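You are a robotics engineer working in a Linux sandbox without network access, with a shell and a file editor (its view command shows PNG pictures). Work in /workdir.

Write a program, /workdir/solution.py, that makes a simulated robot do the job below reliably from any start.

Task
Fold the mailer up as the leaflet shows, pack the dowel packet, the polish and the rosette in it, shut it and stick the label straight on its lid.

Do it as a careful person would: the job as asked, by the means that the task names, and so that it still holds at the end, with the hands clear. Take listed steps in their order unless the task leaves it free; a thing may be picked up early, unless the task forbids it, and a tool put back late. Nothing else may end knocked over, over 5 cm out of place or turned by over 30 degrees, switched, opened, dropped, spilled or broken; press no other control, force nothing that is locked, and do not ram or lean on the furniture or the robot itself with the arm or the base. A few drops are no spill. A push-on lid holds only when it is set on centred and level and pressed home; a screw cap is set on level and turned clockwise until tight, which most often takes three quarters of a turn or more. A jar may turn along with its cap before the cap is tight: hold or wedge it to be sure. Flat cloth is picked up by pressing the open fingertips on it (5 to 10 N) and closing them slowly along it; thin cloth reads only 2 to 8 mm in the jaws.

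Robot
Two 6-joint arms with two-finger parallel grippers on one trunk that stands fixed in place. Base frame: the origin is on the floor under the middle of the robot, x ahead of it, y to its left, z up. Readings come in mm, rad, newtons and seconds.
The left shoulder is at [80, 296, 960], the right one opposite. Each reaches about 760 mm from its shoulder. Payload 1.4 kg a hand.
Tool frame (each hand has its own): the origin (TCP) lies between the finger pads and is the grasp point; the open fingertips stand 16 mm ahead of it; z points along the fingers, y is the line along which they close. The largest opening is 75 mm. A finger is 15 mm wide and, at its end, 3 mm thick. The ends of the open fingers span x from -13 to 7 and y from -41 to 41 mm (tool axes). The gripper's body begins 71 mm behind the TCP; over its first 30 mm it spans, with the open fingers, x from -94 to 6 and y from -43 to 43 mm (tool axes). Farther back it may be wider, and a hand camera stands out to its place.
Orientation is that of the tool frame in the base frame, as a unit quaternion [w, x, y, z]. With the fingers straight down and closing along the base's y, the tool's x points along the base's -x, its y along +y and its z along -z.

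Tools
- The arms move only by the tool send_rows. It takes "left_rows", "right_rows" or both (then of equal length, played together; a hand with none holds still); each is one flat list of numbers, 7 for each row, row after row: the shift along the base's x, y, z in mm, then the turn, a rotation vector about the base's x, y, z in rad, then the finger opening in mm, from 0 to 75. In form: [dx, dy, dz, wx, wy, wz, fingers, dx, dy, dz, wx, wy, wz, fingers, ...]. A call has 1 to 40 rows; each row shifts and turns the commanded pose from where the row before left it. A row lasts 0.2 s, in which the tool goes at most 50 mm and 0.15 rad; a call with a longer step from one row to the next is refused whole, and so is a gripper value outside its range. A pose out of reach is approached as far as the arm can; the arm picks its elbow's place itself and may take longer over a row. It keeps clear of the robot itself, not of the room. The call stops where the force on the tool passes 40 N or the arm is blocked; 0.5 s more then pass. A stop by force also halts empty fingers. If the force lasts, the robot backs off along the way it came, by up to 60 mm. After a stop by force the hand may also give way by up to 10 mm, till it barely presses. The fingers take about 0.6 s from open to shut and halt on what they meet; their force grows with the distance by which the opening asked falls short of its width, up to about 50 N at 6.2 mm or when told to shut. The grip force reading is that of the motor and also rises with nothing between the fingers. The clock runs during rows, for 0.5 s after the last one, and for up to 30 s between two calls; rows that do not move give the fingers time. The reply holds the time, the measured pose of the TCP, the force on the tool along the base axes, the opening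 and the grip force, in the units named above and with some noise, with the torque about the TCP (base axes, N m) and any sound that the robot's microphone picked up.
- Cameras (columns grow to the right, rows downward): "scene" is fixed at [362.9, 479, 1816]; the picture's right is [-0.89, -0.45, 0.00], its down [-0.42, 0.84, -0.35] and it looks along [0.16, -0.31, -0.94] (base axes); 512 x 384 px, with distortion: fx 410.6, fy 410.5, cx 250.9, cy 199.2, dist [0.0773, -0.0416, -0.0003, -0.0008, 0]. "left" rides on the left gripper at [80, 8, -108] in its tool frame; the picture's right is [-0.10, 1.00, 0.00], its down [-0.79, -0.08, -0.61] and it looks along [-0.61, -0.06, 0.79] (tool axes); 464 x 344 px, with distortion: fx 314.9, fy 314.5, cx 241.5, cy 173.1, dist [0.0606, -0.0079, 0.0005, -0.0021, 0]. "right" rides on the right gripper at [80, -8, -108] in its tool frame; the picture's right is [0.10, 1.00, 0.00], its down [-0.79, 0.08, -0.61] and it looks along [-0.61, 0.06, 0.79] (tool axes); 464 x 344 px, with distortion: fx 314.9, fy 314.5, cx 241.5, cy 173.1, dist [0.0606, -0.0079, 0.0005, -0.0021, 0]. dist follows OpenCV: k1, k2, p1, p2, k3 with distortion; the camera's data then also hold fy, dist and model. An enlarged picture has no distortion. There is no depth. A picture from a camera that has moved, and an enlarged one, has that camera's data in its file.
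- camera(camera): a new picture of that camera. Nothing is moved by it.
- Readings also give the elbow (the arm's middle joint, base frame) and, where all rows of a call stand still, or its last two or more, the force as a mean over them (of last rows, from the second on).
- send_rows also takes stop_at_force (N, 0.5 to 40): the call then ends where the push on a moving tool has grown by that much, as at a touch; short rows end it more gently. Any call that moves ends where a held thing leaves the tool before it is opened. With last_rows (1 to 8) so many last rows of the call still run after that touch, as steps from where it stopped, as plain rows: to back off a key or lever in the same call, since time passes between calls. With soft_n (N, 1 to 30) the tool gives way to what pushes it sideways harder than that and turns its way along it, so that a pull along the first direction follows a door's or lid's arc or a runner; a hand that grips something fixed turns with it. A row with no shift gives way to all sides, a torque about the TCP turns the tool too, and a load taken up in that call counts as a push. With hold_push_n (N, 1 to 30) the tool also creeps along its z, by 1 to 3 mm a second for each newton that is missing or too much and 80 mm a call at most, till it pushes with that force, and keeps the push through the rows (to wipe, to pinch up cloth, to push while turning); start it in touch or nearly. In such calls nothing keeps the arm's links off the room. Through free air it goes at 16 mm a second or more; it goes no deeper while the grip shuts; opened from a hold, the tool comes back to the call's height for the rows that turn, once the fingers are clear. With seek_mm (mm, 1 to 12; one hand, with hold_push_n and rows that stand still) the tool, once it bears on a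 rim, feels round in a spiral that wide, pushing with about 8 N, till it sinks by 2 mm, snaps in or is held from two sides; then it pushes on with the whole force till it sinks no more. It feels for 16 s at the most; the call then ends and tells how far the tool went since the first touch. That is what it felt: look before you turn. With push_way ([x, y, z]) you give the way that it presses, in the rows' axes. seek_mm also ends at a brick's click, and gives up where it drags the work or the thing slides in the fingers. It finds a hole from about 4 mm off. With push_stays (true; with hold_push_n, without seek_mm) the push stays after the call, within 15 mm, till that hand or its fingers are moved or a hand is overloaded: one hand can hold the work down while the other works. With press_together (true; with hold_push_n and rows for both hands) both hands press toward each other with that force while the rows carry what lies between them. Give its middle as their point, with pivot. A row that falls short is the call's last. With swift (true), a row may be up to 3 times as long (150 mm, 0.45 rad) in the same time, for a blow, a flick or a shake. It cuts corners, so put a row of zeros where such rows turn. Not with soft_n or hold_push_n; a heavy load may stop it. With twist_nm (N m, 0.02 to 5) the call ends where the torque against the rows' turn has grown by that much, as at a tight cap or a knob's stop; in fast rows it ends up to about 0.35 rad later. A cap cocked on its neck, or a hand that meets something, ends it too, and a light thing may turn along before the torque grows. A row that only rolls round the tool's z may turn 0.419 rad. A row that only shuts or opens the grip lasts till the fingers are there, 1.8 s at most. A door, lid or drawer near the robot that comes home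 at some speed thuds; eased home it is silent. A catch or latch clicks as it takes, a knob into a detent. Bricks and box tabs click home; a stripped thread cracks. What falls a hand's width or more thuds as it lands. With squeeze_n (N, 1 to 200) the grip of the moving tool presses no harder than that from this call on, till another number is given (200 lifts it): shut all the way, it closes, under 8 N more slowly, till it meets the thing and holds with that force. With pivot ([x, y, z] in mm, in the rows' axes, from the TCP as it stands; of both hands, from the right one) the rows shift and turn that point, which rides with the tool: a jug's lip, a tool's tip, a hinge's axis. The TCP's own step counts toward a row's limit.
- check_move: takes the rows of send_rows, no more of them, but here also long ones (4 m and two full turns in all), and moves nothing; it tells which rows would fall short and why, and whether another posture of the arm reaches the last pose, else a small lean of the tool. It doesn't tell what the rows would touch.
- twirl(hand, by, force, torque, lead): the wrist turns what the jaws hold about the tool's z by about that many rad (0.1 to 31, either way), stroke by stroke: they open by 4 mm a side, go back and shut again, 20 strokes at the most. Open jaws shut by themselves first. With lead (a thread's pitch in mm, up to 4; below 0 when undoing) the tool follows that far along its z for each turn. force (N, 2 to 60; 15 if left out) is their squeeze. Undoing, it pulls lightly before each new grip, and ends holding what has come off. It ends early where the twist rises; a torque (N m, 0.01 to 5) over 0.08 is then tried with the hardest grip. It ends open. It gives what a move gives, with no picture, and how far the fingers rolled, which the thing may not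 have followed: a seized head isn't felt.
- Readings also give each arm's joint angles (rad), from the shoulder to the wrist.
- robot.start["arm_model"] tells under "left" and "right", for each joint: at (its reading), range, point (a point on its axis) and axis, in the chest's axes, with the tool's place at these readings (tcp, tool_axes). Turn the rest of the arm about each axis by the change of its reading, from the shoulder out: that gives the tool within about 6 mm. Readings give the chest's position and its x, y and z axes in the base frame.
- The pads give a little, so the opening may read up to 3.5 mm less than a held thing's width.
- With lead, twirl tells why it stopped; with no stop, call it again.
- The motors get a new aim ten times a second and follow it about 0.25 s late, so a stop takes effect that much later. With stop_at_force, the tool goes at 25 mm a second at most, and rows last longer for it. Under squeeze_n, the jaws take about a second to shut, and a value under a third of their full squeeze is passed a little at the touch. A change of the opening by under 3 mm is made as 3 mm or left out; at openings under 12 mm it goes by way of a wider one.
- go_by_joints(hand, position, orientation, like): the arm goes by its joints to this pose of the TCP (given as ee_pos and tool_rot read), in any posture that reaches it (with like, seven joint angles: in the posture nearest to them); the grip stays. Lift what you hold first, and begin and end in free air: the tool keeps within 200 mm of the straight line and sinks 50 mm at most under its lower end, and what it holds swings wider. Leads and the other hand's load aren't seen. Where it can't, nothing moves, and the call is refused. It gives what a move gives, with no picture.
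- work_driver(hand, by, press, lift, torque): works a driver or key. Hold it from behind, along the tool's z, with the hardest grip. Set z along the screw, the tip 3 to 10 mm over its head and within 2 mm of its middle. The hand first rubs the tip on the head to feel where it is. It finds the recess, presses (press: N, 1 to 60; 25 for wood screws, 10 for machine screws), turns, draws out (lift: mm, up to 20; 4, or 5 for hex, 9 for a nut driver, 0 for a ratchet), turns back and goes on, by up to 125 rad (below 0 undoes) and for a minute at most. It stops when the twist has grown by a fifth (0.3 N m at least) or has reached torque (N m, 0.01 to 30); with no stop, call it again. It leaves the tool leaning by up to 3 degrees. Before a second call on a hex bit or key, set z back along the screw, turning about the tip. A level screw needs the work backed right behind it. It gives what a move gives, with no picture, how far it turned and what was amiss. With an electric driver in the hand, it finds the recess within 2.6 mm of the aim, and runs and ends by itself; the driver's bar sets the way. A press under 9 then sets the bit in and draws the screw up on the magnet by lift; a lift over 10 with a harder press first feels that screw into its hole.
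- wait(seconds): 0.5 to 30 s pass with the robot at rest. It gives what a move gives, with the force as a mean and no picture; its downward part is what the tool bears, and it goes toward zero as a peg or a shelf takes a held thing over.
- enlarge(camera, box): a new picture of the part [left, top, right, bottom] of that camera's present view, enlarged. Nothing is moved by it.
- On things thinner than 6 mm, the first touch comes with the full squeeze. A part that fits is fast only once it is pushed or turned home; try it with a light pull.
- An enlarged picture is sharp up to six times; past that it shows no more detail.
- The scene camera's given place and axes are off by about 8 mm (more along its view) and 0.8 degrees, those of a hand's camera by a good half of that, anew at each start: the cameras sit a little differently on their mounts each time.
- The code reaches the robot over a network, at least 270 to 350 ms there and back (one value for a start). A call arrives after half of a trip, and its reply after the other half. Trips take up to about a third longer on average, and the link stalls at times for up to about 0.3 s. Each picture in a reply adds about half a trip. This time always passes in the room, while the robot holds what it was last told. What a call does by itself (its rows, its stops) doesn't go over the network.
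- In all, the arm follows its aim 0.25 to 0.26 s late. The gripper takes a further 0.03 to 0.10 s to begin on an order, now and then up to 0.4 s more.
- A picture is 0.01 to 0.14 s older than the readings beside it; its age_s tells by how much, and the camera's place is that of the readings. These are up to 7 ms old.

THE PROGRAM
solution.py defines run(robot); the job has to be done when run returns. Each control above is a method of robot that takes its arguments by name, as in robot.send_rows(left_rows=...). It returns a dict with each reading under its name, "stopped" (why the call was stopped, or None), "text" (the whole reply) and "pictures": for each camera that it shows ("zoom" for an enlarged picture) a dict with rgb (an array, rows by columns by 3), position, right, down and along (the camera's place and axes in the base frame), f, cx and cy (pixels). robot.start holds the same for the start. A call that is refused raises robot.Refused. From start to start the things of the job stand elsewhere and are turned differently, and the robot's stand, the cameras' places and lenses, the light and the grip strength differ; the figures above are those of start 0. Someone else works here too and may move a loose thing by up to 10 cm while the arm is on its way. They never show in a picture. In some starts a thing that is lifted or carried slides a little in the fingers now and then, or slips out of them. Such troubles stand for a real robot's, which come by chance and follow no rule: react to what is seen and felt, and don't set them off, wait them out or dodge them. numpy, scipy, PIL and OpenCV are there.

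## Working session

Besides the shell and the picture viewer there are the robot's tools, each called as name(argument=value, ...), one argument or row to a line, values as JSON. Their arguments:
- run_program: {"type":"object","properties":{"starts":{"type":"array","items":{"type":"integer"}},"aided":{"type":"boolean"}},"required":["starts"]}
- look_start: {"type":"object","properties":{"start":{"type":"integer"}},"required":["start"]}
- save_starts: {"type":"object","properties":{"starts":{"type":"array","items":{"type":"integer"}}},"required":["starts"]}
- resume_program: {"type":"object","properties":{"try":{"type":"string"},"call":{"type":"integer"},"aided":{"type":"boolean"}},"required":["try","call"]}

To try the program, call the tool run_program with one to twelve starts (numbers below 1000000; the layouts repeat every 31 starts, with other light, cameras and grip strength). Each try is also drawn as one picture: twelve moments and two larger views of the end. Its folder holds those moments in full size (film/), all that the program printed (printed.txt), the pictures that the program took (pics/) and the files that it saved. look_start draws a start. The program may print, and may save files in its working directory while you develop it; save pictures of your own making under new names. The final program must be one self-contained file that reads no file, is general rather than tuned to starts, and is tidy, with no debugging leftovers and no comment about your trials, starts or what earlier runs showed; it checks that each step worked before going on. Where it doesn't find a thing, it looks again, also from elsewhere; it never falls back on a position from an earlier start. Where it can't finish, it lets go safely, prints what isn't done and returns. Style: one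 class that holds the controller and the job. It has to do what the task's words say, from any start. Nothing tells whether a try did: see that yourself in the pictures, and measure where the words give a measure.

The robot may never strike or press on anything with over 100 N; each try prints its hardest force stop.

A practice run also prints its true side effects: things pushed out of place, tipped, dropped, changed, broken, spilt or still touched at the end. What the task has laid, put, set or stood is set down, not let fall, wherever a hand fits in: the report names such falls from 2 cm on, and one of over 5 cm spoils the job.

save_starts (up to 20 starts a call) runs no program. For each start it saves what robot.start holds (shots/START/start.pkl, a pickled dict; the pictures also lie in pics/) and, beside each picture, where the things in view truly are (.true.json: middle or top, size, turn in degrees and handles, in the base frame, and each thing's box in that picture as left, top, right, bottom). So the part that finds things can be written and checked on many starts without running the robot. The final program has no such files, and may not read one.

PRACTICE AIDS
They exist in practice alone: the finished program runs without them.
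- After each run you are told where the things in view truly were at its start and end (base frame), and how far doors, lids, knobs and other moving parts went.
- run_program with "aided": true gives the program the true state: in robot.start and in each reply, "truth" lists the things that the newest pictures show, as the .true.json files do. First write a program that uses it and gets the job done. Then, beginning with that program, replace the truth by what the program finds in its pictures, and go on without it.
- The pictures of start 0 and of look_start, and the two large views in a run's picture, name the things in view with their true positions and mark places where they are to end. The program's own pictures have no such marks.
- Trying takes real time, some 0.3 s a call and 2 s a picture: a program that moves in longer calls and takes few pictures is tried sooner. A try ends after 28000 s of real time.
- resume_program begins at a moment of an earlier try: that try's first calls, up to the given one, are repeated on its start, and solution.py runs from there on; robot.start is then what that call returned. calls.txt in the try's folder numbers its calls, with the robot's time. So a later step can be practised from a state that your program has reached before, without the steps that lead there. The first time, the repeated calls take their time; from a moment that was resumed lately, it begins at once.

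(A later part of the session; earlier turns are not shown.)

```bash
cd /workdir/dev; cat src/80_job.py; cat src/45_inspect.py
```

```text
    # ---------------------------------------------------------------- the job

    def look_round(self):
        """Find the things that are still to be packed, and all else that is in the way."""
        self.park(*SIDES)
        pic = self.look()
        if self.label is None:
            self.note_label(self.find_label(pic))
        self.things.update({name: thing for name, thing in self.find_things(pic).items() if name not in self.packed})
        self.find_clutter(pic)

    def get_ready(self):
        """Find all things, and calibrate both arms and all cameras on the flat blank."""
        self.park(*SIDES)
        self.sightings, self.fix = [], {hand: ARM_USUAL.copy() for hand in SIDES}
        self.place = self.find_blank(self.look())
        if self.place is None:
            raise Failure("the blank cannot be found")
        M, origin = box_frame(self.place)
        pic = self.zoom(origin + M @ BALANCE, 640)
        self.place = self.fit_edges([pic], (20, 14, 9, 6, 3, 2), (15, 5))["place"]
        self.note("sight", self.sight(pic), self.place)
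        self.find_table(self.look())
        self.look_round()
        for hand in SIDES:
            self.survey(hand)
            self.park(hand)
            self.check_unmoved()
        self.label = None
        self.find_table(self.look())
        self.look_round()
        self.check()

    def next_folds(self, angles, best):
        """The folds that may come next: their names, their works, their actions, and what should or may come of them."""
        def end_height(name):
            face, reach, _ = ROWS[name]
            return placed(angles, face, (PANELS[name]["hinge"] + reach * PANELS[name]["out"]) * [1, 1, 0])[2]

        def swing(name, top):
            return fold(f"raise the {name}", partial(self.swing_work, angles, name, top), self.swing, {name: sprung(top)})

        def side_fold(side):
            outer, bend = f"{side} outer wall", bend_of(angles, side)
            if bend >= 55:
                return fold(f"roll the {outer}", partial(self.roll_work, angles, side), self.roll,
                            side_wall(side, 89, 179), side_wall(side, 48, 115))
            if end_height(outer) < 7 and angles[outer] < 45:
                return fold(f"lift the {outer}", partial(self.scoop_work, angles, outer), self.scoop, {outer: 12})
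            return fold(f"crease the {outer}", partial(self.crease_work, angles, side), self.crease,
                        side_wall(side, 18, 73), side_wall(side, 48, 20))

        if end_height("front wall") < 5.5:
            return [fold("lift the front wall", partial(self.notch_work, angles), self.lift_by_notch, {"front wall": 15})]
        if best["front wall"] < 33:
            return [swing("front wall", 88)]
        if end_height("back wall") < 8:
            return [fold("lift the lid", partial(self.scoop_work, angles, "back wall"), self.scoop, {"back wall": 0, "lid": 7})]
        if best["back wall"] < 82:
            return [swing("back wall", 158)]
        if best["front wall"] < 81:
            return [swing("front wall", 166)]
        sides = [side for side in SIDES if not locked(angles, side)]
        ears = [fold(f"turn in the {ear}", partial(self.ear_work, angles, ear), self.swing, {ear: 92, PANELS[ear]["parent"]: 68})
                for ear in (f"{side} {end} ear" for side in sides for end in ("back", "front")) if angles[ear] < 72]
        walls = [fold(name, partial(self.upright_work, angles, wall), self.swing, {wall: 82})
                 for wall, least in (("back wall", 73), ("front wall", 76)) for name in [f"set the {wall} upright"]
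                 if angles[wall] < least - 2 * self.tries[name] and len(sides) == 2]
        straight = [side for side in sides if bend_of(angles, side) < 55]
        failed = sum(self.tries[f"crease the {side} outer wall"] for side in straight)
        if straight and angles["back wall"] > self.upright(angles) + max(2.5 - 3 * failed, 0) + 2 * self.tries["lean the lid back"]:
            walls.append(fold("lean the lid back", partial(self.lean_work, angles), self.swing,
                              {"back wall": self.upright(angles) - 2}))
        return ears or walls or [side_fold(side) for side in straight or sides]

    def next_flaps(self, angles, best):
        """The folds that may come next on the lid. Only the spring of its tuck holds it shut, so that is bent sparingly."""
        lowered, home = angles["lid"] + angles["back wall"] - 90, {"lid": 90, "tuck": 90, "back wall": 90}
        if lowered > 86 - self.tries["press the lid home"]:
            return []
        if lowered > 60:
            return [fold("press the lid home", partial(self.home_work, angles), self.swing, home)]
        if angles["tuck"] < 56 - 2 * self.tries["fold the tuck"] and min(angles[wing] for wing in LID_FLAPS[1:]) < 30:
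            top = 122 + 4 * self.tries["fold the tuck"]
            return [fold("fold the tuck", partial(self.tuck_work, angles, top), self.sweep, {"tuck": 64})]
        wings = [fold(f"fold the {wing}", partial(self.wing_work, angles, wing), self.sweep, {wing: 92})
                 for wing in LID_FLAPS[1:] if angles[wing] < 84 - 2 * self.tries[f"fold the {wing}"]]
        return wings or [fold("put the tuck in", partial(self.enter_work, angles), self.enter, home, {"lid": 33, "tuck": 62})]

    def relocate(self, works):
        """Slide the mailer to where the first of these pieces of work can be done, and as many more as can be."""
        self.tries["slide"] += 1
        self.look_round()
        places, costs, first_leg = self.routes()
        best = self.best_place(works, places, costs)
        if best is None:
            raise Failure("there is no place at which the hands reach the mailer")
        target = places[best]
        for _ in range(6):
            offsets = np.c_[places[:, :2] - target[:2], 3 * wrap(places[:, 2] - target[2])]
            leg = first_leg(np.linalg.norm(offsets, axis=1).argmin())
            self.note("target", target, leg and (leg[0], len(leg[2]), leg[2][-1]))
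            if leg is None:
                return
            self.slide(*leg)
            self.check()
            if np.linalg.norm(np.r_[self.place[:2] - target[:2], 3 * wrap(self.place[2] - target[2])]) < 30:
                return
            places, costs, first_leg = self.routes()

    def outlook(self, next_folds, count=6):
        """The works of the folds ahead, if each comes out as it should."""
        angles, best, works = self.angles, self.best, []
        while len(works) < count and (folds := next_folds(angles, best)):
            works.append(folds[0][1]())
            angles = {**angles, **folds[0][3][0]}
            best = {name: max(best[name], angle) for name, angle in angles.items()}
        return works

    def fold_once(self, next_folds):
        """Make one of the next folds, or slide the mailer to where that can be done; tells whether any was left."""
        self.best = {name: max(self.best[name], angle) for name, angle in self.angles.items()}
        folds = next_folds(self.angles, self.best)
        for name, lay_out, action, outcomes in folds:
            work = lay_out()
            work["cost"] += min(self.tries[name], 2) * self.rng.uniform(-2, 2, len(work["cost"]))
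            plan = self.choose(work, self.place)
            self.note("fold", name, plan and plan["score"])
            if plan and plan["score"] > -12 - 10 * self.tries["slide"]:
                self.begin(name)
                self.carry_out(plan, action)
                self.mark("done")
                self.check(*outcomes)
                self.mark(name)
                return True
        if folds:
            self.relocate(self.outlook(next_folds))
            self.mark("relocated")
        return bool(folds)

    def shut_once(self):
        """With its tuck folded the mailer is hard to slide, so it first goes to where the whole lid can be worked on."""
        if not self.tries["fold the tuck"] and not self.tries["slide"]:
            works = self.outlook(self.next_flaps)
            if not all((plan := self.choose(work, self.place)) and plan["score"] > 4 for work in works):
                self.relocate(works)
                self.mark("relocated")
        return self.fold_once(self.next_flaps)

    def begin(self, name):
        """Count a try at something, and give up what never comes out right."""
        self.tries[name] += 1
        self.tries["slide"] = 0
        if self.tries[name] > 9:
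            raise Failure(f"it does not work to {name}")

    def search(self, hand, find, near):
        """What a function finds in a hand's pictures: first where it is thought to be, then all over the table."""
        spots = [vec(self.edge + x, y, TABLE) for x, y in ((120, -330), (320, -330), (320, -110), (120, -110), (220, 110))]
        for spot in spots if near is None else [near, near, *spots]:
            q, _, Rs = self.views(hand, spot, 15, (220, 320))
            if len(q):
                self.travel(hand, q[np.argmin(4 * Rs[:, 2, 2] + np.abs(q - self.aim[hand]).max(1))], 75)
                if found := find(self.look(hand)):
                    return found
        return None

    def locate(self, name):
        """Find a thing on the table from above, and then more exactly with the right hand's camera; tells whether it is there."""
        self.look_round()
        self.note("from above", name, name in self.things and (self.things[name]["middle"].round(1), self.things[name]["yaw"], self.things[name]["match"]))
        found = self.search("right", lambda pic: self.find_things(pic).get(name), self.things.get(name, {}).get("middle"))
        self.note("from near", name, found and (found["middle"].round(1), found["yaw"], found["match"]), self.truth.get(name))
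        if found:
            self.things[name] = found
            self.map_room()
        return bool(found)

    def pack(self, name):
        """One try at packing a thing; tells whether it is still to be packed."""
        if name in self.packed:
            return False
        if not self.locate(name):
            raise Failure(f"the {name} cannot be found")
        work = self.pack_work(self.angles, name)
        plan = self.choose(work, self.place)
        self.note("pack", name, plan and (plan["score"], plan["settings"]))
        if plan is None:
            self.relocate([work] + [self.pack_work(self.angles, other) for other in self.things if other != name])
            self.mark("relocated")
            return True
        self.begin(f"pack the {name}")
        grip = plan["settings"][5]
        if self.fetch(name, grip):
            thing = self.things.pop(name)
            self.map_room()
            try:
                self.set_down(name, plan)
            finally:
                if name not in self.packed and self.holding(name):
                    self.put_back(thing, grip)
            self.check()
            self.mark("packed")
        return name not in self.packed

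    def take_label(self):
        """One try at taking the label off its feeder, once the lid is within reach; tells whether it is still there."""
        self.look_round()
        if self.label:
            self.note_label(self.find_label(self.zoom(self.label[0], 330)))
        else:
            self.note_label(self.search("right", self.find_label, None))
        if not self.label:
            raise Failure("the label cannot be found")
        work = self.label_work(self.angles, *self.label_grips())
        plan = self.choose(work, self.place)
        if plan is None:
            self.relocate([work, self.dab_work(self.angles, LABEL_SPOT)])
            return True
        hand, grip = plan["hand"], plan["settings"][2]
        self.note("label", hand, plan["settings"], plan["score"], self.label, self.truth.get("label"))
        self.begin("take the label")
        self.note_label(self.search(hand, self.find_label, self.label[0]))
        self.note("near", self.label)
        if self.peel(hand, grip):
            self.carried = {hand: grip}
        return not self.carried

    def lay_label(self):
        """One try at laying the label on the lid; tells whether it is still held."""
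        if not self.carried:
            return False
        (hand, grip), = self.carried.items()
        work = self.label_work(self.angles, hand, [(0, grip)])
        plan = self.choose(work, self.place)
        if plan is None:
            self.relocate([work])
        else:
            self.lay(hand, *plan["settings"][1:])
        return bool(self.carried)

    def label_on_lid(self):
        """The label's middle in the box's frame, and how far it is from straight."""
        self.check()
        M, origin = box_frame(self.place)
        found = self.find_label(self.zoom(origin + M @ LABEL_SPOT, 330), LABEL_SPOT[2])
        found = found or self.search("right", partial(self.find_label, height=LABEL_SPOT[2]), origin + M @ LABEL_SPOT)
        self.note("on lid", found and ((found[0] - origin) @ M, wrap(found[1] - self.place[2], 90)), self.truth.get("label"))
        if not found or (np.abs((found[0] - origin) @ M)[:2] > (70, 25)).any():
            raise Failure("the label is not on the lid")
        return (found[0] - origin) @ M, wrap(found[1] - self.place[2], 90)

    def press_label(self):
        """One try at pressing the label on; tells whether that is still to be done."""
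        work = self.dab_work(self.angles, self.label_on_lid()[0])
        plan = self.choose(work, self.place)
        if plan is None:
            self.relocate([work])
            return True
        self.carry_out(plan, self.dab)
        if abs(skew := self.label_on_lid()[1]) > 5:
            print(f"Not done: the label sits {abs(skew):.0f} degrees askew.")
        return False

    def persist(self, step):
        """Repeat a step while something is left of it; after a failure, take stock and try again."""
        failure, failures = None, 0
        while failures < 6:
            try:
                if failure and step != self.get_ready:
                    self.check()
                if self.tries["slide"] > 6:
                    raise Failure("the mailer cannot be slid to where the hands reach it")
                if not step():
                    return
                failure = None
            except Failure as error:
                failure, failures = error, failures + 1
                self.note("FAILURE", error, self.where(error))
        raise failure

    def steps(self):
        return {"find the blank": self.get_ready, "fold up the tray": partial(self.fold_once, self.next_folds),
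                **{f"pack the {name}": partial(self.pack, name) for name in THINGS},
                "shut the mailer": self.shut_once, "take the label": self.take_label,
                "lay it on the lid": self.lay_label, "press it on": self.press_label}

    def run(self):
        steps = self.steps()
        try:
            for name in list(steps):
                self.persist(steps[name])
                del steps[name]
                self.mark("STEP " + name)
        except Failure as failure:
            print(f"Not done: {', '.join(steps)}, because {failure}.")
        for hand in self.away[::-1]:
            try:
                self.park(hand)
            except Failure as failure:
                print(f"Not done: clear the {hand} hand away, because {failure}.")


def run(robot):
    MailerJob(robot).run()

    # ---------------------------------------------------------------- inspecting the folds

    def likeness(self, pics, fit):
        """How well a fit explains the pictures' edges and their card-coloured parts."""
        total, frames = (fit["hit"] - 0.5).sum(), panel_frames(fit["angles"])
        for pic, (eye, R) in zip(pics, fit["cameras"]):
            if "card" not in pic:
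                uv = np.argwhere(pic["hidden"][::7, ::7] == 0)[:, ::-1] * 7.0
                _, red, yellow = self.tints(pic)
                card = np.clip(np.minimum(red / 0.08, yellow / 0.12), 0, 1)
                pic["card"] = rays(uv, pic) @ pic["R"], sample(card, uv) - 0.5
            total += 0.6 * pic["card"][1][cast(eye, pic["card"][0] @ R.T, frames)[0] >= 0].sum()
        return total

    def match(self, pics, starts, names):
        """The fit that explains the pictures best; where a panel fits badly, its crease is tried at other angles."""
        def attempt(start, reaches, shift):
            angles, caught = dict(start["angles"]), []
            for side in SIDES:
                angles.update(side_wall(side, angles[f"{side} outer wall"], bend_of(angles, side)))
                if locked(angles, side):
                    angles.update(side_wall(side, 89, 178), **dict.fromkeys(row_and_ears(side), 89))
                    caught += [*row_and_ears(side), f"{side} inner wall"]
            if len(caught) == 8:
                angles.update({"front wall": 89.5, "back wall": 89.5})
                caught += ["front wall", "back wall"]
            hinges = {name: 5 if name in names else 2.5 for name in creases if name not in caught and (
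                name in names or max(abs(angles[n]) for n in (name, name.replace("inner wall", "wall top"))) > 3)}
            fit = self.fit_edges(pics, reaches, shift, hinges, {**start, "angles": angles})
            return {**fit, "score": self.likeness(pics, fit)}

        creases = [name for name in NAMES[1:] if not name.endswith("top")]
        best = max((attempt(start, (16, 10, 6, 3, 2), (6, 2)) for start in starts), key=lambda fit: fit["score"])
        for name in creases * 2:
            own, carried = best["hit"][best["panel"] == NAMES.index(name)], best["hit"][RIDES[name][best["panel"]]]
            if all(hits.sum() >= 0.6 * len(hits) - 1 for hits in (own, carried)) and (len(own) > 5 or name not in names):
                continue
            lever = ((RIM[RIDES[name][OWNER]] - PANELS[name]["hinge"]) @ PANELS[name]["out"]).max()
            angles = np.arange(-12 * name.endswith("ear"), 116, np.clip(1100 / lever, 7, 16))
            if name.endswith("inner wall"):
                angles = np.arange(0, 181, 15) - best["angles"][name.replace("inner wall", "wall top")]
            fits = [attempt({**best, "angles": {**best["angles"], name: a}}, (9, 3), (1, 0.3)) for a in angles]
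            fit = attempt(max(fits, key=lambda fit: fit["score"]), (9, 5, 3, 2), (3, 1))
            if fit["score"] > best["score"] + 3:
                best = fit
        return attempt(best, (3, 2), (3, 1))

    def viewpoints(self, names):
        """Hands and postures from which these flaps show their angles well, the best first."""
        M, origin = box_frame(self.place)
        frames, groups = panel_frames(self.angles), {True: [], False: []}
        for name, (R, t) in frames.items():
            rim = PANELS[name]["rim"][::3] @ R.T + t
            groups[bool(set(PANELS[name]["chain"]) & set(names))].append(np.c_[rim, np.tile(R[:, 2], (len(rim), 1))])
        anchor = np.concatenate(groups[False])
        flaps, found = np.concatenate(groups[True] or [anchor]), []
        liking = (0, 1, 1, 0.3) if names else (0, 0.5, 0.9, 1)
        for hand in sorted(SIDES.keys() - self.carried):
            q, eyes, Rs = self.views(hand, origin + M @ flaps[:, :3].mean(0), 40, (250, 430), 2000)
            eyes, Rs = (eyes - origin) @ M, M.T @ Rs
            sights = flaps[:, :3] - eyes[:, None]
            facing = np.abs(dot(unit(sights), flaps[:, 3:]))
            worth = self.in_view(hand, flaps[:, :3], eyes, Rs) * np.interp(facing, (0.2, 0.4, 0.75, 1), liking)
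            worth *= np.interp(np.linalg.norm(sights, axis=-1), (250, 500), (1, 0.4))
            worth *= (0.3 + np.minimum(self.in_view(hand, anchor[:, :3], eyes, Rs).mean(1), 0.7))[:, None]
            for i in np.argsort(-worth.mean(1))[:25]:
                clear = cast(eyes[i], sights[i], frames)[1] > 0.96
                found.append(((worth[i] * clear).mean() - 0.03 * np.abs(q[i] - self.aim[hand]).max(), hand, q[i]))
        return [view[1:] for view in sorted(found, key=lambda view: -view[0])]

    def inspect(self, *outcomes):
        """Find the mailer's place and folds, from above and if need be with a hand's camera; outcomes are guesses."""
        names, tried = list({name for outcome in outcomes for name in outcome if not name.endswith("top")}), []
        starts = [dict(place=self.place, angles={**self.angles, **outcome}) for outcome in (*outcomes, {})]
        self.park(*SIDES)
        pics = [self.zoom(box_frame(self.place)[1] + 30 * Z, 560)]
        fit = max((self.fit_edges(pics, (16, 10, 6, 3, 2), (8, 3), start=start) for start in starts),
                  key=lambda fit: fit["hit"].sum())
        if fit["hit"].mean() < 0.4:
            found = self.find_blank(self.zoom(box_frame(self.place)[1], 900), np.arange(-48, 49, 4) + self.place[2])
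            if found is not None:
                starts += [{**start, "place": found} for start in starts]
                pics = [self.zoom(box_frame(found)[1] + 30 * Z, 560)]
        while True:
            fit = self.match(pics, starts, names)
            doubtful = [name for name in names if fit["spread"].get(name, 0) > 2 + 3 * ("inner" in name)
                        or (fit["angles"][name] < 25 and "inner" not in name or name in LID_FLAPS) and not tried
                        or fit["hit"][RIDES[name][fit["panel"]]].sum() < 0.5 * RIDES[name][fit["panel"]].sum()]
            self.note("match", len(pics), fit["hit"].mean() * 100, fit["score"], doubtful)
            if fit["hit"].mean() > 0.5:
                self.place, self.angles = fit["place"], fit["angles"]
                if not doubtful or len(tried) == 2:
                    return
            if len(tried) == 4 or not self.look_over(doubtful, tried):
                if fit["hit"].mean() > 0.5:
                    return
                raise Failure("the mailer cannot be made out")
            pics.append(self.look(tried[-1][0]))
            starts = [fit] + [{**start, "place": self.place} for start in starts[:len(outcomes) + 1]]

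    def look_over(self, names, tried):
        """Take a hand's camera to a view of these flaps that is not among those tried."""
        for hand, q in self.viewpoints(names):
            if not any(hand == other and np.abs(q - done).max() < 0.4 for other, done in tried):
                try:
                    self.park(OTHER[hand])
                    self.travel(hand, q, 75)
                except Failure:
                    continue
                tried.append((hand, q))
                return True
        return False

    def check_unmoved(self):
        """Fail if the scene camera shows the mailer elsewhere than it is thought to be."""
        fit = self.fit_edges([self.zoom(box_frame(self.place)[1] + 30 * Z, 560)], (9, 6, 3, 2), (4, 1.5))
        self.note("unmoved?", fit["hit"].sum(), len(fit["hit"]), fit["place"] - self.place)
        if len(fit["hit"]) > 30 and (fit["hit"].mean() < 0.35 or np.linalg.norm((fit["place"] - self.place) * [1, 1, 2]) > 8):
            raise Failure("the mailer has been moved")

    def refine(self, hand):
        """Till a hand is parked, correct its calibration by how its own camera sees the mailer."""
        pic = self.look(hand)
        fit = self.fit_edges([pic], (14, 9, 6, 4, 3, 2))
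        (eye, R), (M, origin), tip = fit["cameras"][0], box_frame(self.place), self.pose(hand)[0]
        error = origin + M @ (eye + R @ ((tip - pic["at"]) @ pic["R"])) - tip
        self.note("refine", hand, error @ M, fit["hit"].sum(), len(fit["hit"]))
        if fit["hit"].sum() < max(20, 0.4 * len(fit["hit"])) or np.linalg.norm(error) > 9:
            return self.check_unmoved()
        self.fix[hand][6:9] += error
        self.corrected[hand] += error

    def wedged(self, hand, place, folds):
        """The mailer's place and the angles of lid and tuck, as the hand that straddles them sees them."""
        pic, (tip, axes) = self.look(hand), self.pose(hand)
        starts = [dict(place=place, angles={**self.angles, "lid": folds["lid"] + lid, "tuck": folds["tuck"] + tuck})
                  for lid, tuck in product(range(-20, 11, 5), (-20, -8, 4))]
        fit = max((self.fit_edges([pic], (24, 16, 10, 6, 3, 2), (6, 1.5), {"lid": 8, "tuck": 10, "back wall": 1.5}, start)
                   for start in starts), key=lambda fit: fit["hit"].sum())
        (eye, R), (top, shift) = fit["cameras"][0], panel_frames(fit["angles"])["lid"]
        pads = eye + (tip + np.outer((1, -1), axes[:, 1]) * self.width(hand) / 2 - pic["at"]) @ pic["R"] @ R.T
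        pad = (pads[pads[:, 1].argmin()] - shift) @ top - vec(0, 204, CARD / 2)
        lid = fit["angles"]["lid"] + fit["angles"]["back wall"] - self.angles["back wall"]
        self.note("wedged", fit["place"] - self.place, lid, heading(pad[1:]) + 3.5, fit["angles"]["tuck"], "pad", np.hypot(*pad[1:]), fit["hit"].sum(), len(fit["hit"]))
        return fit["place"], lid, heading(pad[1:]) + 3.5
```

```bash
cd /workdir/dev/planar; cat opt7.py; echo ------; cat pw.py; ls
```

```text
from opt import cma
from pw import *
import sys
# l offset, t, r, tilt, slack, Fy, Fz
X0=np.array([(0,0,30,0,4,0,0),(0,28,32,0,5,1,2),(4,65,36,2,0,-.6,1.2),(6,104,33,36,2,1.2,2.4),(0,0,0,4,0,1.5,2.2)],float)
def way(x,s,lims):
    x=x.reshape(5,7,-1);m=[];lim=lims[np.arange(len(s['l']))%len(lims)].T
    seat=np.clip(s['lb']+12,40,50)
    for i,(l,t,r,tilt,slack,Fy,Fz) in enumerate(x[:4]):
        if i<2: l,t=l*i+s['lb']+(seat-s['lb'])*.5*i,t*i+s['tb']
        else: l=l+seat
        if i==3: tilt=tilt+seat-40
        m.append(mark(l,t,r,np.clip(tilt,*lim),slack,(Fy-1j*Fz)*(i>0)))
    l4,t4,r4,tilt4,sl4=l,t,r,tilt,slack
    def held(goal,last,trim):
        def f(mem,l,t):
            if trim:
                mem['u']=mem.get('u',0)+.5*np.clip(109-t,-8,12);mem['low']=mem.get('low',0)+1.1*np.clip(last-l,-8,8)
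            w=mark(goal,t4,r4,np.clip(tilt4+goal-l4+x[4,3],*lim),sl4,x[4,5]-1j*x[4,6])
            return {**w,'tip':w['tip']+E(goal)*(-1j*mem.get('u',0)-mem.get('low',0))}
        return f
    g=[l4,l4+(58-l4)/2,58,68]
    return [{**m[0],'tip':m[0]['tip']+18j}]+m+[m[-1]]+[held(g[1],g[0],1),held(g[1],g[1],0),held(g[2],g[1],1),held(g[2],g[2],0),held(g[3],g[2],1),held(g[3],g[3],0)]
def cost(o):
    mg=np.nan_to_num(o['margin'],nan=-12)
    return np.clip((2-mg)/3,0,1)+np.clip((3-mg)/60,0,1)+np.clip((o['tm']-115)/10,0,2)+np.clip((o['tip']-3)/10,0,1)+np.abs(o['yb'])/150+np.clip((65-o['l'])/6,0,1)+np.clip((o['r1']-35)/12,0,1)+np.clip((22-o['r1'])/12,0,1)
def summary(o):
    ok=(o['margin']>.5)&(o['l']>63)
    return f"in {ok.mean():.2f} never {np.isnan(o['margin']).mean():.2f} out {(o['margin']<=.5).mean():.2f} tmax {np.percentile(o['tm'],[5,50,90,97]).round()} >118 {(o['tm']>118).mean():.2f} tipped {(o['tip']>6).mean():.2f} yb {np.percentile(o['yb'],[5,95]).round()} r1 {np.percentile(o['r1'],[5,50,95]).round()}"
def sc(n,seed,**k): return scen(n,seed,**{'l0':(4,28),'t0':(46,64),**k})
def report(x,LIMS):
    np.set_printoptions(suppress=True,linewidth=150);print(x.reshape(5,7).round(1))
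    s=sc(600,999);o=simulate(way(x[:,None],s,LIMS),s,show=1,prop=1);print(summary(o))
    for lim in np.array([(-10,70),(0,70),(0,50),(0,40),(10,60),(20,60),(30,60)]): print(lim,summary(simulate(way(x[:,None],s,lim[None]),s,M=300,prop=1)))
    for k in (dict(l0=(4,12)),dict(l0=(32,40),t0=(52,66)),dict(l0=(44,50),t0=(52,66)),dict(err=1.6),dict(W=(.4,.5)),dict(t0=(40,50)),dict(t0=(58,70))):
        s=sc(600,5,**k);print(k,summary(simulate(way(x[:,None],s,LIMS),s,M=300,prop=1)))
if __name__=='__main__':
    LIMS=np.array(eval(sys.argv[1]),float)
    n=90;sig=np.tile([2.5,4,2.5,4,2.5,.35,.35],5)
    def f(X,it):
        s=sc(n,it);r=sc(n,it,l0=(32,46),t0=(54,68))
        for k in s: s[k][...,:n//5]=r[k][...,:n//5]
        s=tile(s,len(X));o=simulate(way(np.repeat(X,n,0).T,s,LIMS),s,prop=1);x=X.reshape(-1,5,7)
        reg=(((X-X0.ravel())/sig)**2).mean(1)*.006+(np.maximum(x[:,:,2]-39,0)**2).sum(1)*.01
        return cost(o).reshape(len(X),n).mean(1)+reg
    x=cma(f,X0.ravel(),sig*.8,int(sys.argv[2]),seed=1);np.save(f'x7_{sys.argv[3]}.npy',x);report(x,LIMS)
------
"""planar model of the tuck-in op; vectors are y+iz"""
import numpy as np,time
R=np.radians;D=np.degrees;f4=np.float32;c8=np.complex64
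L,T=99.4,47.7;H0=51.6+54.5j
def E(a): return np.exp(1j*R(a))
def scen(n,seed,err=1.,l0=(5,28),t0=(50,70),W=(.45,1.3)):
    g=np.random.default_rng(seed);s={}
    s['l']=g.uniform(*l0,n);s['t']=g.uniform(*t0,n);s['lb']=s['l']+g.normal(0,2.5*err,n);s['tb']=s['t']+g.normal(0,4*err,n)
    s['Pl']=g.uniform(100,180,n);s['Pt']=s['Pl']*g.uniform(.7,1.05,n);s['gap']=np.maximum(g.normal(-1,2.5,n),0);s['Cb']=g.uniform(.5,3,n);s['Cy']=g.uniform(2,6,n);s['Cz']=g.uniform(2,5,n)
    s['cal']=err*(g.normal(0,2.5,n)+1j*g.normal(0,3.2,n));s['rerr']=g.normal(0,1.5*err,n);s['mu']=.15+.55*g.random(n)**2;s['mut']=g.uniform(.3,.55,n)
    s['W']=g.uniform(*W,n);s['nl']=g.normal(1,1,n)+g.normal(0,.8,(30,n));s['nt']=g.normal(0,1.3,n)+g.normal(0,1.2,(30,n));s['dF']=.6*(g.normal(0,1,(30,n))+1j*g.normal(0,1,(30,n)));s['dw']=g.normal(0,1,n)
    return s
def tile(s,k): return {a:np.tile(v,k) for a,v in s.items()}
def mom(a,mx,r0,P):
    rest=np.maximum(f4(.655)*(mx-f4(R(15.3))),r0);span=rest*f4(.527)+f4(R(15.3))
    return P*np.clip((a-rest)/span,-1,1)
def simulate(way,s,gain=.7,held=False,prop=False,show=None,M=170):
    """way: list of dict(tip complex, op, tilt, F complex) of arrays"""
    n=len(s['l']);F_=lambda v:np.asarray(v,f4)+np.zeros(n,f4);C_=lambda v:np.asarray(v,c8)+np.zeros(n,c8)
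    lr,tr=F_(R(s['l'])),F_(R(s['t']));lm,tm=lr.copy(),tr.copy()
    Pl,Pt,Cy,Cz,mu,mut,W=(F_(s[k]) for k in('Pl','Pt','Cy','Cz','mu','mut','W'));cal=C_(s['cal'])
    # q: hinge y,z, box angle, lid angle, tuck direction, hand y,z
    p=C_(way[0]['tip']+cal);q=np.array([F_(51.6),F_(54.5),F_(0),lr,lr+tr,p.real,p.imag]);v=np.zeros_like(q)
    k=f4(4);mob=np.array([.02,.02,.03/65**2,.03/85**2,.04/40**2,.04,.04],f4)[:,None]
    cmd=p.copy();tilt=F_(R(way[0]['tilt']));op=F_(way[0]['op']+s['dw']);extra=np.zeros(n,c8);sl=np.zeros((4,n),f4);last=None
    margin=np.full(n,np.nan,f4);tip=np.zeros(n,f4);rerr=F_(R(s['rerr']));ex=lambda a:np.cos(a)+1j*np.sin(a);r1e=np.zeros(n,f4)
    cr=lambda a,b:a.real*b.imag-a.imag*b.real
    mem={};trace=[];gap,Cb=F_(s['gap']),F_(s['Cb'])
    for j,w in enumerate(way[1:]):
        if callable(w): w=w(mem,D(l)+s['nl'][j],D(t)+s['nt'][j])
        F=w['F']+extra+s['dF'][j];new=C_(w['tip']+cal+Cy*F.real+1j*Cz*F.imag)
        c0,ti0,op0,ti1,op1=cmd,tilt,op,F_(R(w['tilt'])),F_(w['op']+s['dw'])
        for i in range(M):
            if i<=.6*M+1:
                u=f4(min(1,i/(.6*M)));cmd=c0+(new-c0)*u;tilt=ti0+(ti1-ti0)*u;op=op0+(op1-op0)*u;cl=ex(tilt+rerr)
            H=q[0]+1j*q[1];eb,nl,nt=ex(q[2]),ex(q[3]),ex(q[4]);A=H+f4(L)*1j*nl;p=q[5]+1j*q[6];h=op/2*cl
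            a=(p-h-A)*nt.conj();b=(p+h-A)*nl.conj()
            n1=k*np.maximum(1.5-a.real,0)*((a.imag>0)&(a.imag<T)&(a.real>-3));n2=k*np.maximum(1.5-b.real,0)*((b.imag<0)&(b.real>-3))
            f0,f1=H+eb*c8(-104.7-54.5j),H+eb*c8(1.5-54.5j)
            m0,m1=k*np.maximum(-f0.imag,0),k*np.maximum(-f1.imag,0)
            cur=np.array([a.imag,b.imag,f0.real,f1.real])
            if last is not None:
                lim=np.array([mu*n1,mu*n2,mut*m0,mut*m1]);sl=np.clip(sl+k*(cur-last),-lim,lim)
            last=cur
            F1=nt*(-n1+1j*sl[0]);F2=nl*(-n2+1j*sl[1]);G0=-sl[2]+1j*m0;G1=-sl[3]+1j*m1
            c=(A-p)*cl.conj();n3=k*np.maximum(np.abs(c.real)-op/2+1.5,0)*((c.imag>0)&(np.abs(c.real)<op/2+3));F3=-np.sign(c.real)*n3*cl
            l,t=q[3]-q[2],q[4]-q[3];lm,tm=np.maximum(lm,l),np.maximum(tm,t);Ml,Mt=mom(l,lm,lr,Pl),mom(t,tm,tr,Pt)
            Ft=F1+F2+F3;G=Ft+G0+G1-1j*W
            Q=np.array([G.real,G.imag,cr(f0-H,G0)+cr(f1-H,G1)+48*W+Ml,cr(A-H,F1+F3)+cr(p+h-H,F2)-Ml+Mt,cr(p-h-A,F1)-Mt,
                        (cmd.real-q[5])/Cy-Ft.real,(cmd.imag-q[6])/Cz-Ft.imag])
            if held: Q[:3]=0
            if prop:
                fb=-np.maximum(q[0]-51.6+12*q[2]-gap,0)/Cb;Q[0]+=fb;Q[2]+=12*fb
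            v=f4(.8)*v+mob*Q;q=q+v
            if j>=2:
                e=(A+f4(T)*1j*nt-H)*eb.conj();hit=np.isnan(margin)&(e.imag<0);margin[hit]=(e.real+100.2)[hit]
        lag=w['tip']+cal-p;e=extra+gain*(lag.real/(Cy+.3)+1j*lag.imag/(Cz+.3));extra=e*np.minimum(1,3/(np.abs(e)+1e-6))
        tip=np.maximum(tip,np.abs(D(q[2])));trace.append((D(l),D(t),q[0]-51.6,D(q[2]),a.imag,-b.imag))
        if show is not None:
            P=lambda x:'/'.join(f'{v:.0f}' for v in np.percentile(x,[5,50,95]));P1=lambda x:f'{np.median(x):.1f}'
            print(j+1,'op',P(op),'l',P(D(l)),'t',P(D(t)),'yb',P(q[0]-51.6),'tip',P(D(q[2])),'r1',P(a.imag),'r2',P(-b.imag),'n',P1(n1),P1(n2),'F',P1(Ft.real),P1(Ft.imag),'ff',P1(np.real(w['F'])),P1(np.imag(w['F'])),'lag',P(lag.real),P(lag.imag))
    return dict(trace=np.array(trace),t=D(t),margin=margin,tm=D(tm),yb=q[0]-51.6,tip=tip,l=D(l),r1=a.imag)
def summary(o):
    ok=(o['margin']>.5)&(o['l']>64)
    return f"in {ok.mean():.2f} never {np.isnan(o['margin']).mean():.2f} out {(o['margin']<=.5).mean():.2f} tmax {np.percentile(o['tm'],[5,50,90,97]).round()} >128 {(o['tm']>128).mean():.2f} tipped {(o['tip']>6).mean():.2f} yb {np.percentile(o['yb'],[5,95]).round()}"
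def mark(l,t,r,tilt,slack=0,F=0):
    A=H0+L*1j*E(l);pad=A+E(l+t)*(1.5+1j*r);cl=E(tilt)
    op=np.minimum((((A-pad)*E(-l)).real+1.5)/(cl*E(-l)).real+slack,73)
    return dict(tip=pad+op/2*cl,op=op,tilt=tilt,F=F)
if __name__=='__main__':
    s=scen(300,0);l0,t0=s['lb'],s['tb']
    m=[mark(l0,t0,24,-5,8),mark(l0+8,t0+4,26,-5,3,-1.5j),mark(36,82,32,0,0,-.5-2.3j),mark(43,100,34,5,0,-2.3j),mark(50,112,35,10,0,-2.3j),mark(57,115,35,15,0,-2.3j),mark(63,115,35,20,0,-2.3j),mark(70,113,33,25,0,-2.3j)]
    m.insert(0,{**m[0],'tip':m[0]['tip']+15j})
    t=time.time();o=simulate(m,s,show=1);print(summary(o),time.time()-t)
    o=simulate(m,s,M=500);print(summary(o))
    o=simulate(m,s,held=True);print('held',summary(o))
a.txt
ev5.py
fit5.py
h.txt
o0.txt
o1.txt
o2.txt
opt.py
opt2.py
opt3.py
opt4.py
opt6.py
opt7.py
ps.py
pw.py
x2_1.npy
x2_2.npy
x3_b.npy
x3_r.npy
x4_1.npy
x4_2.npy
x6_0.npy
x6_1.npy
x7_a.npy
x7_b.npy
x_a.npy
x_h.npy
```

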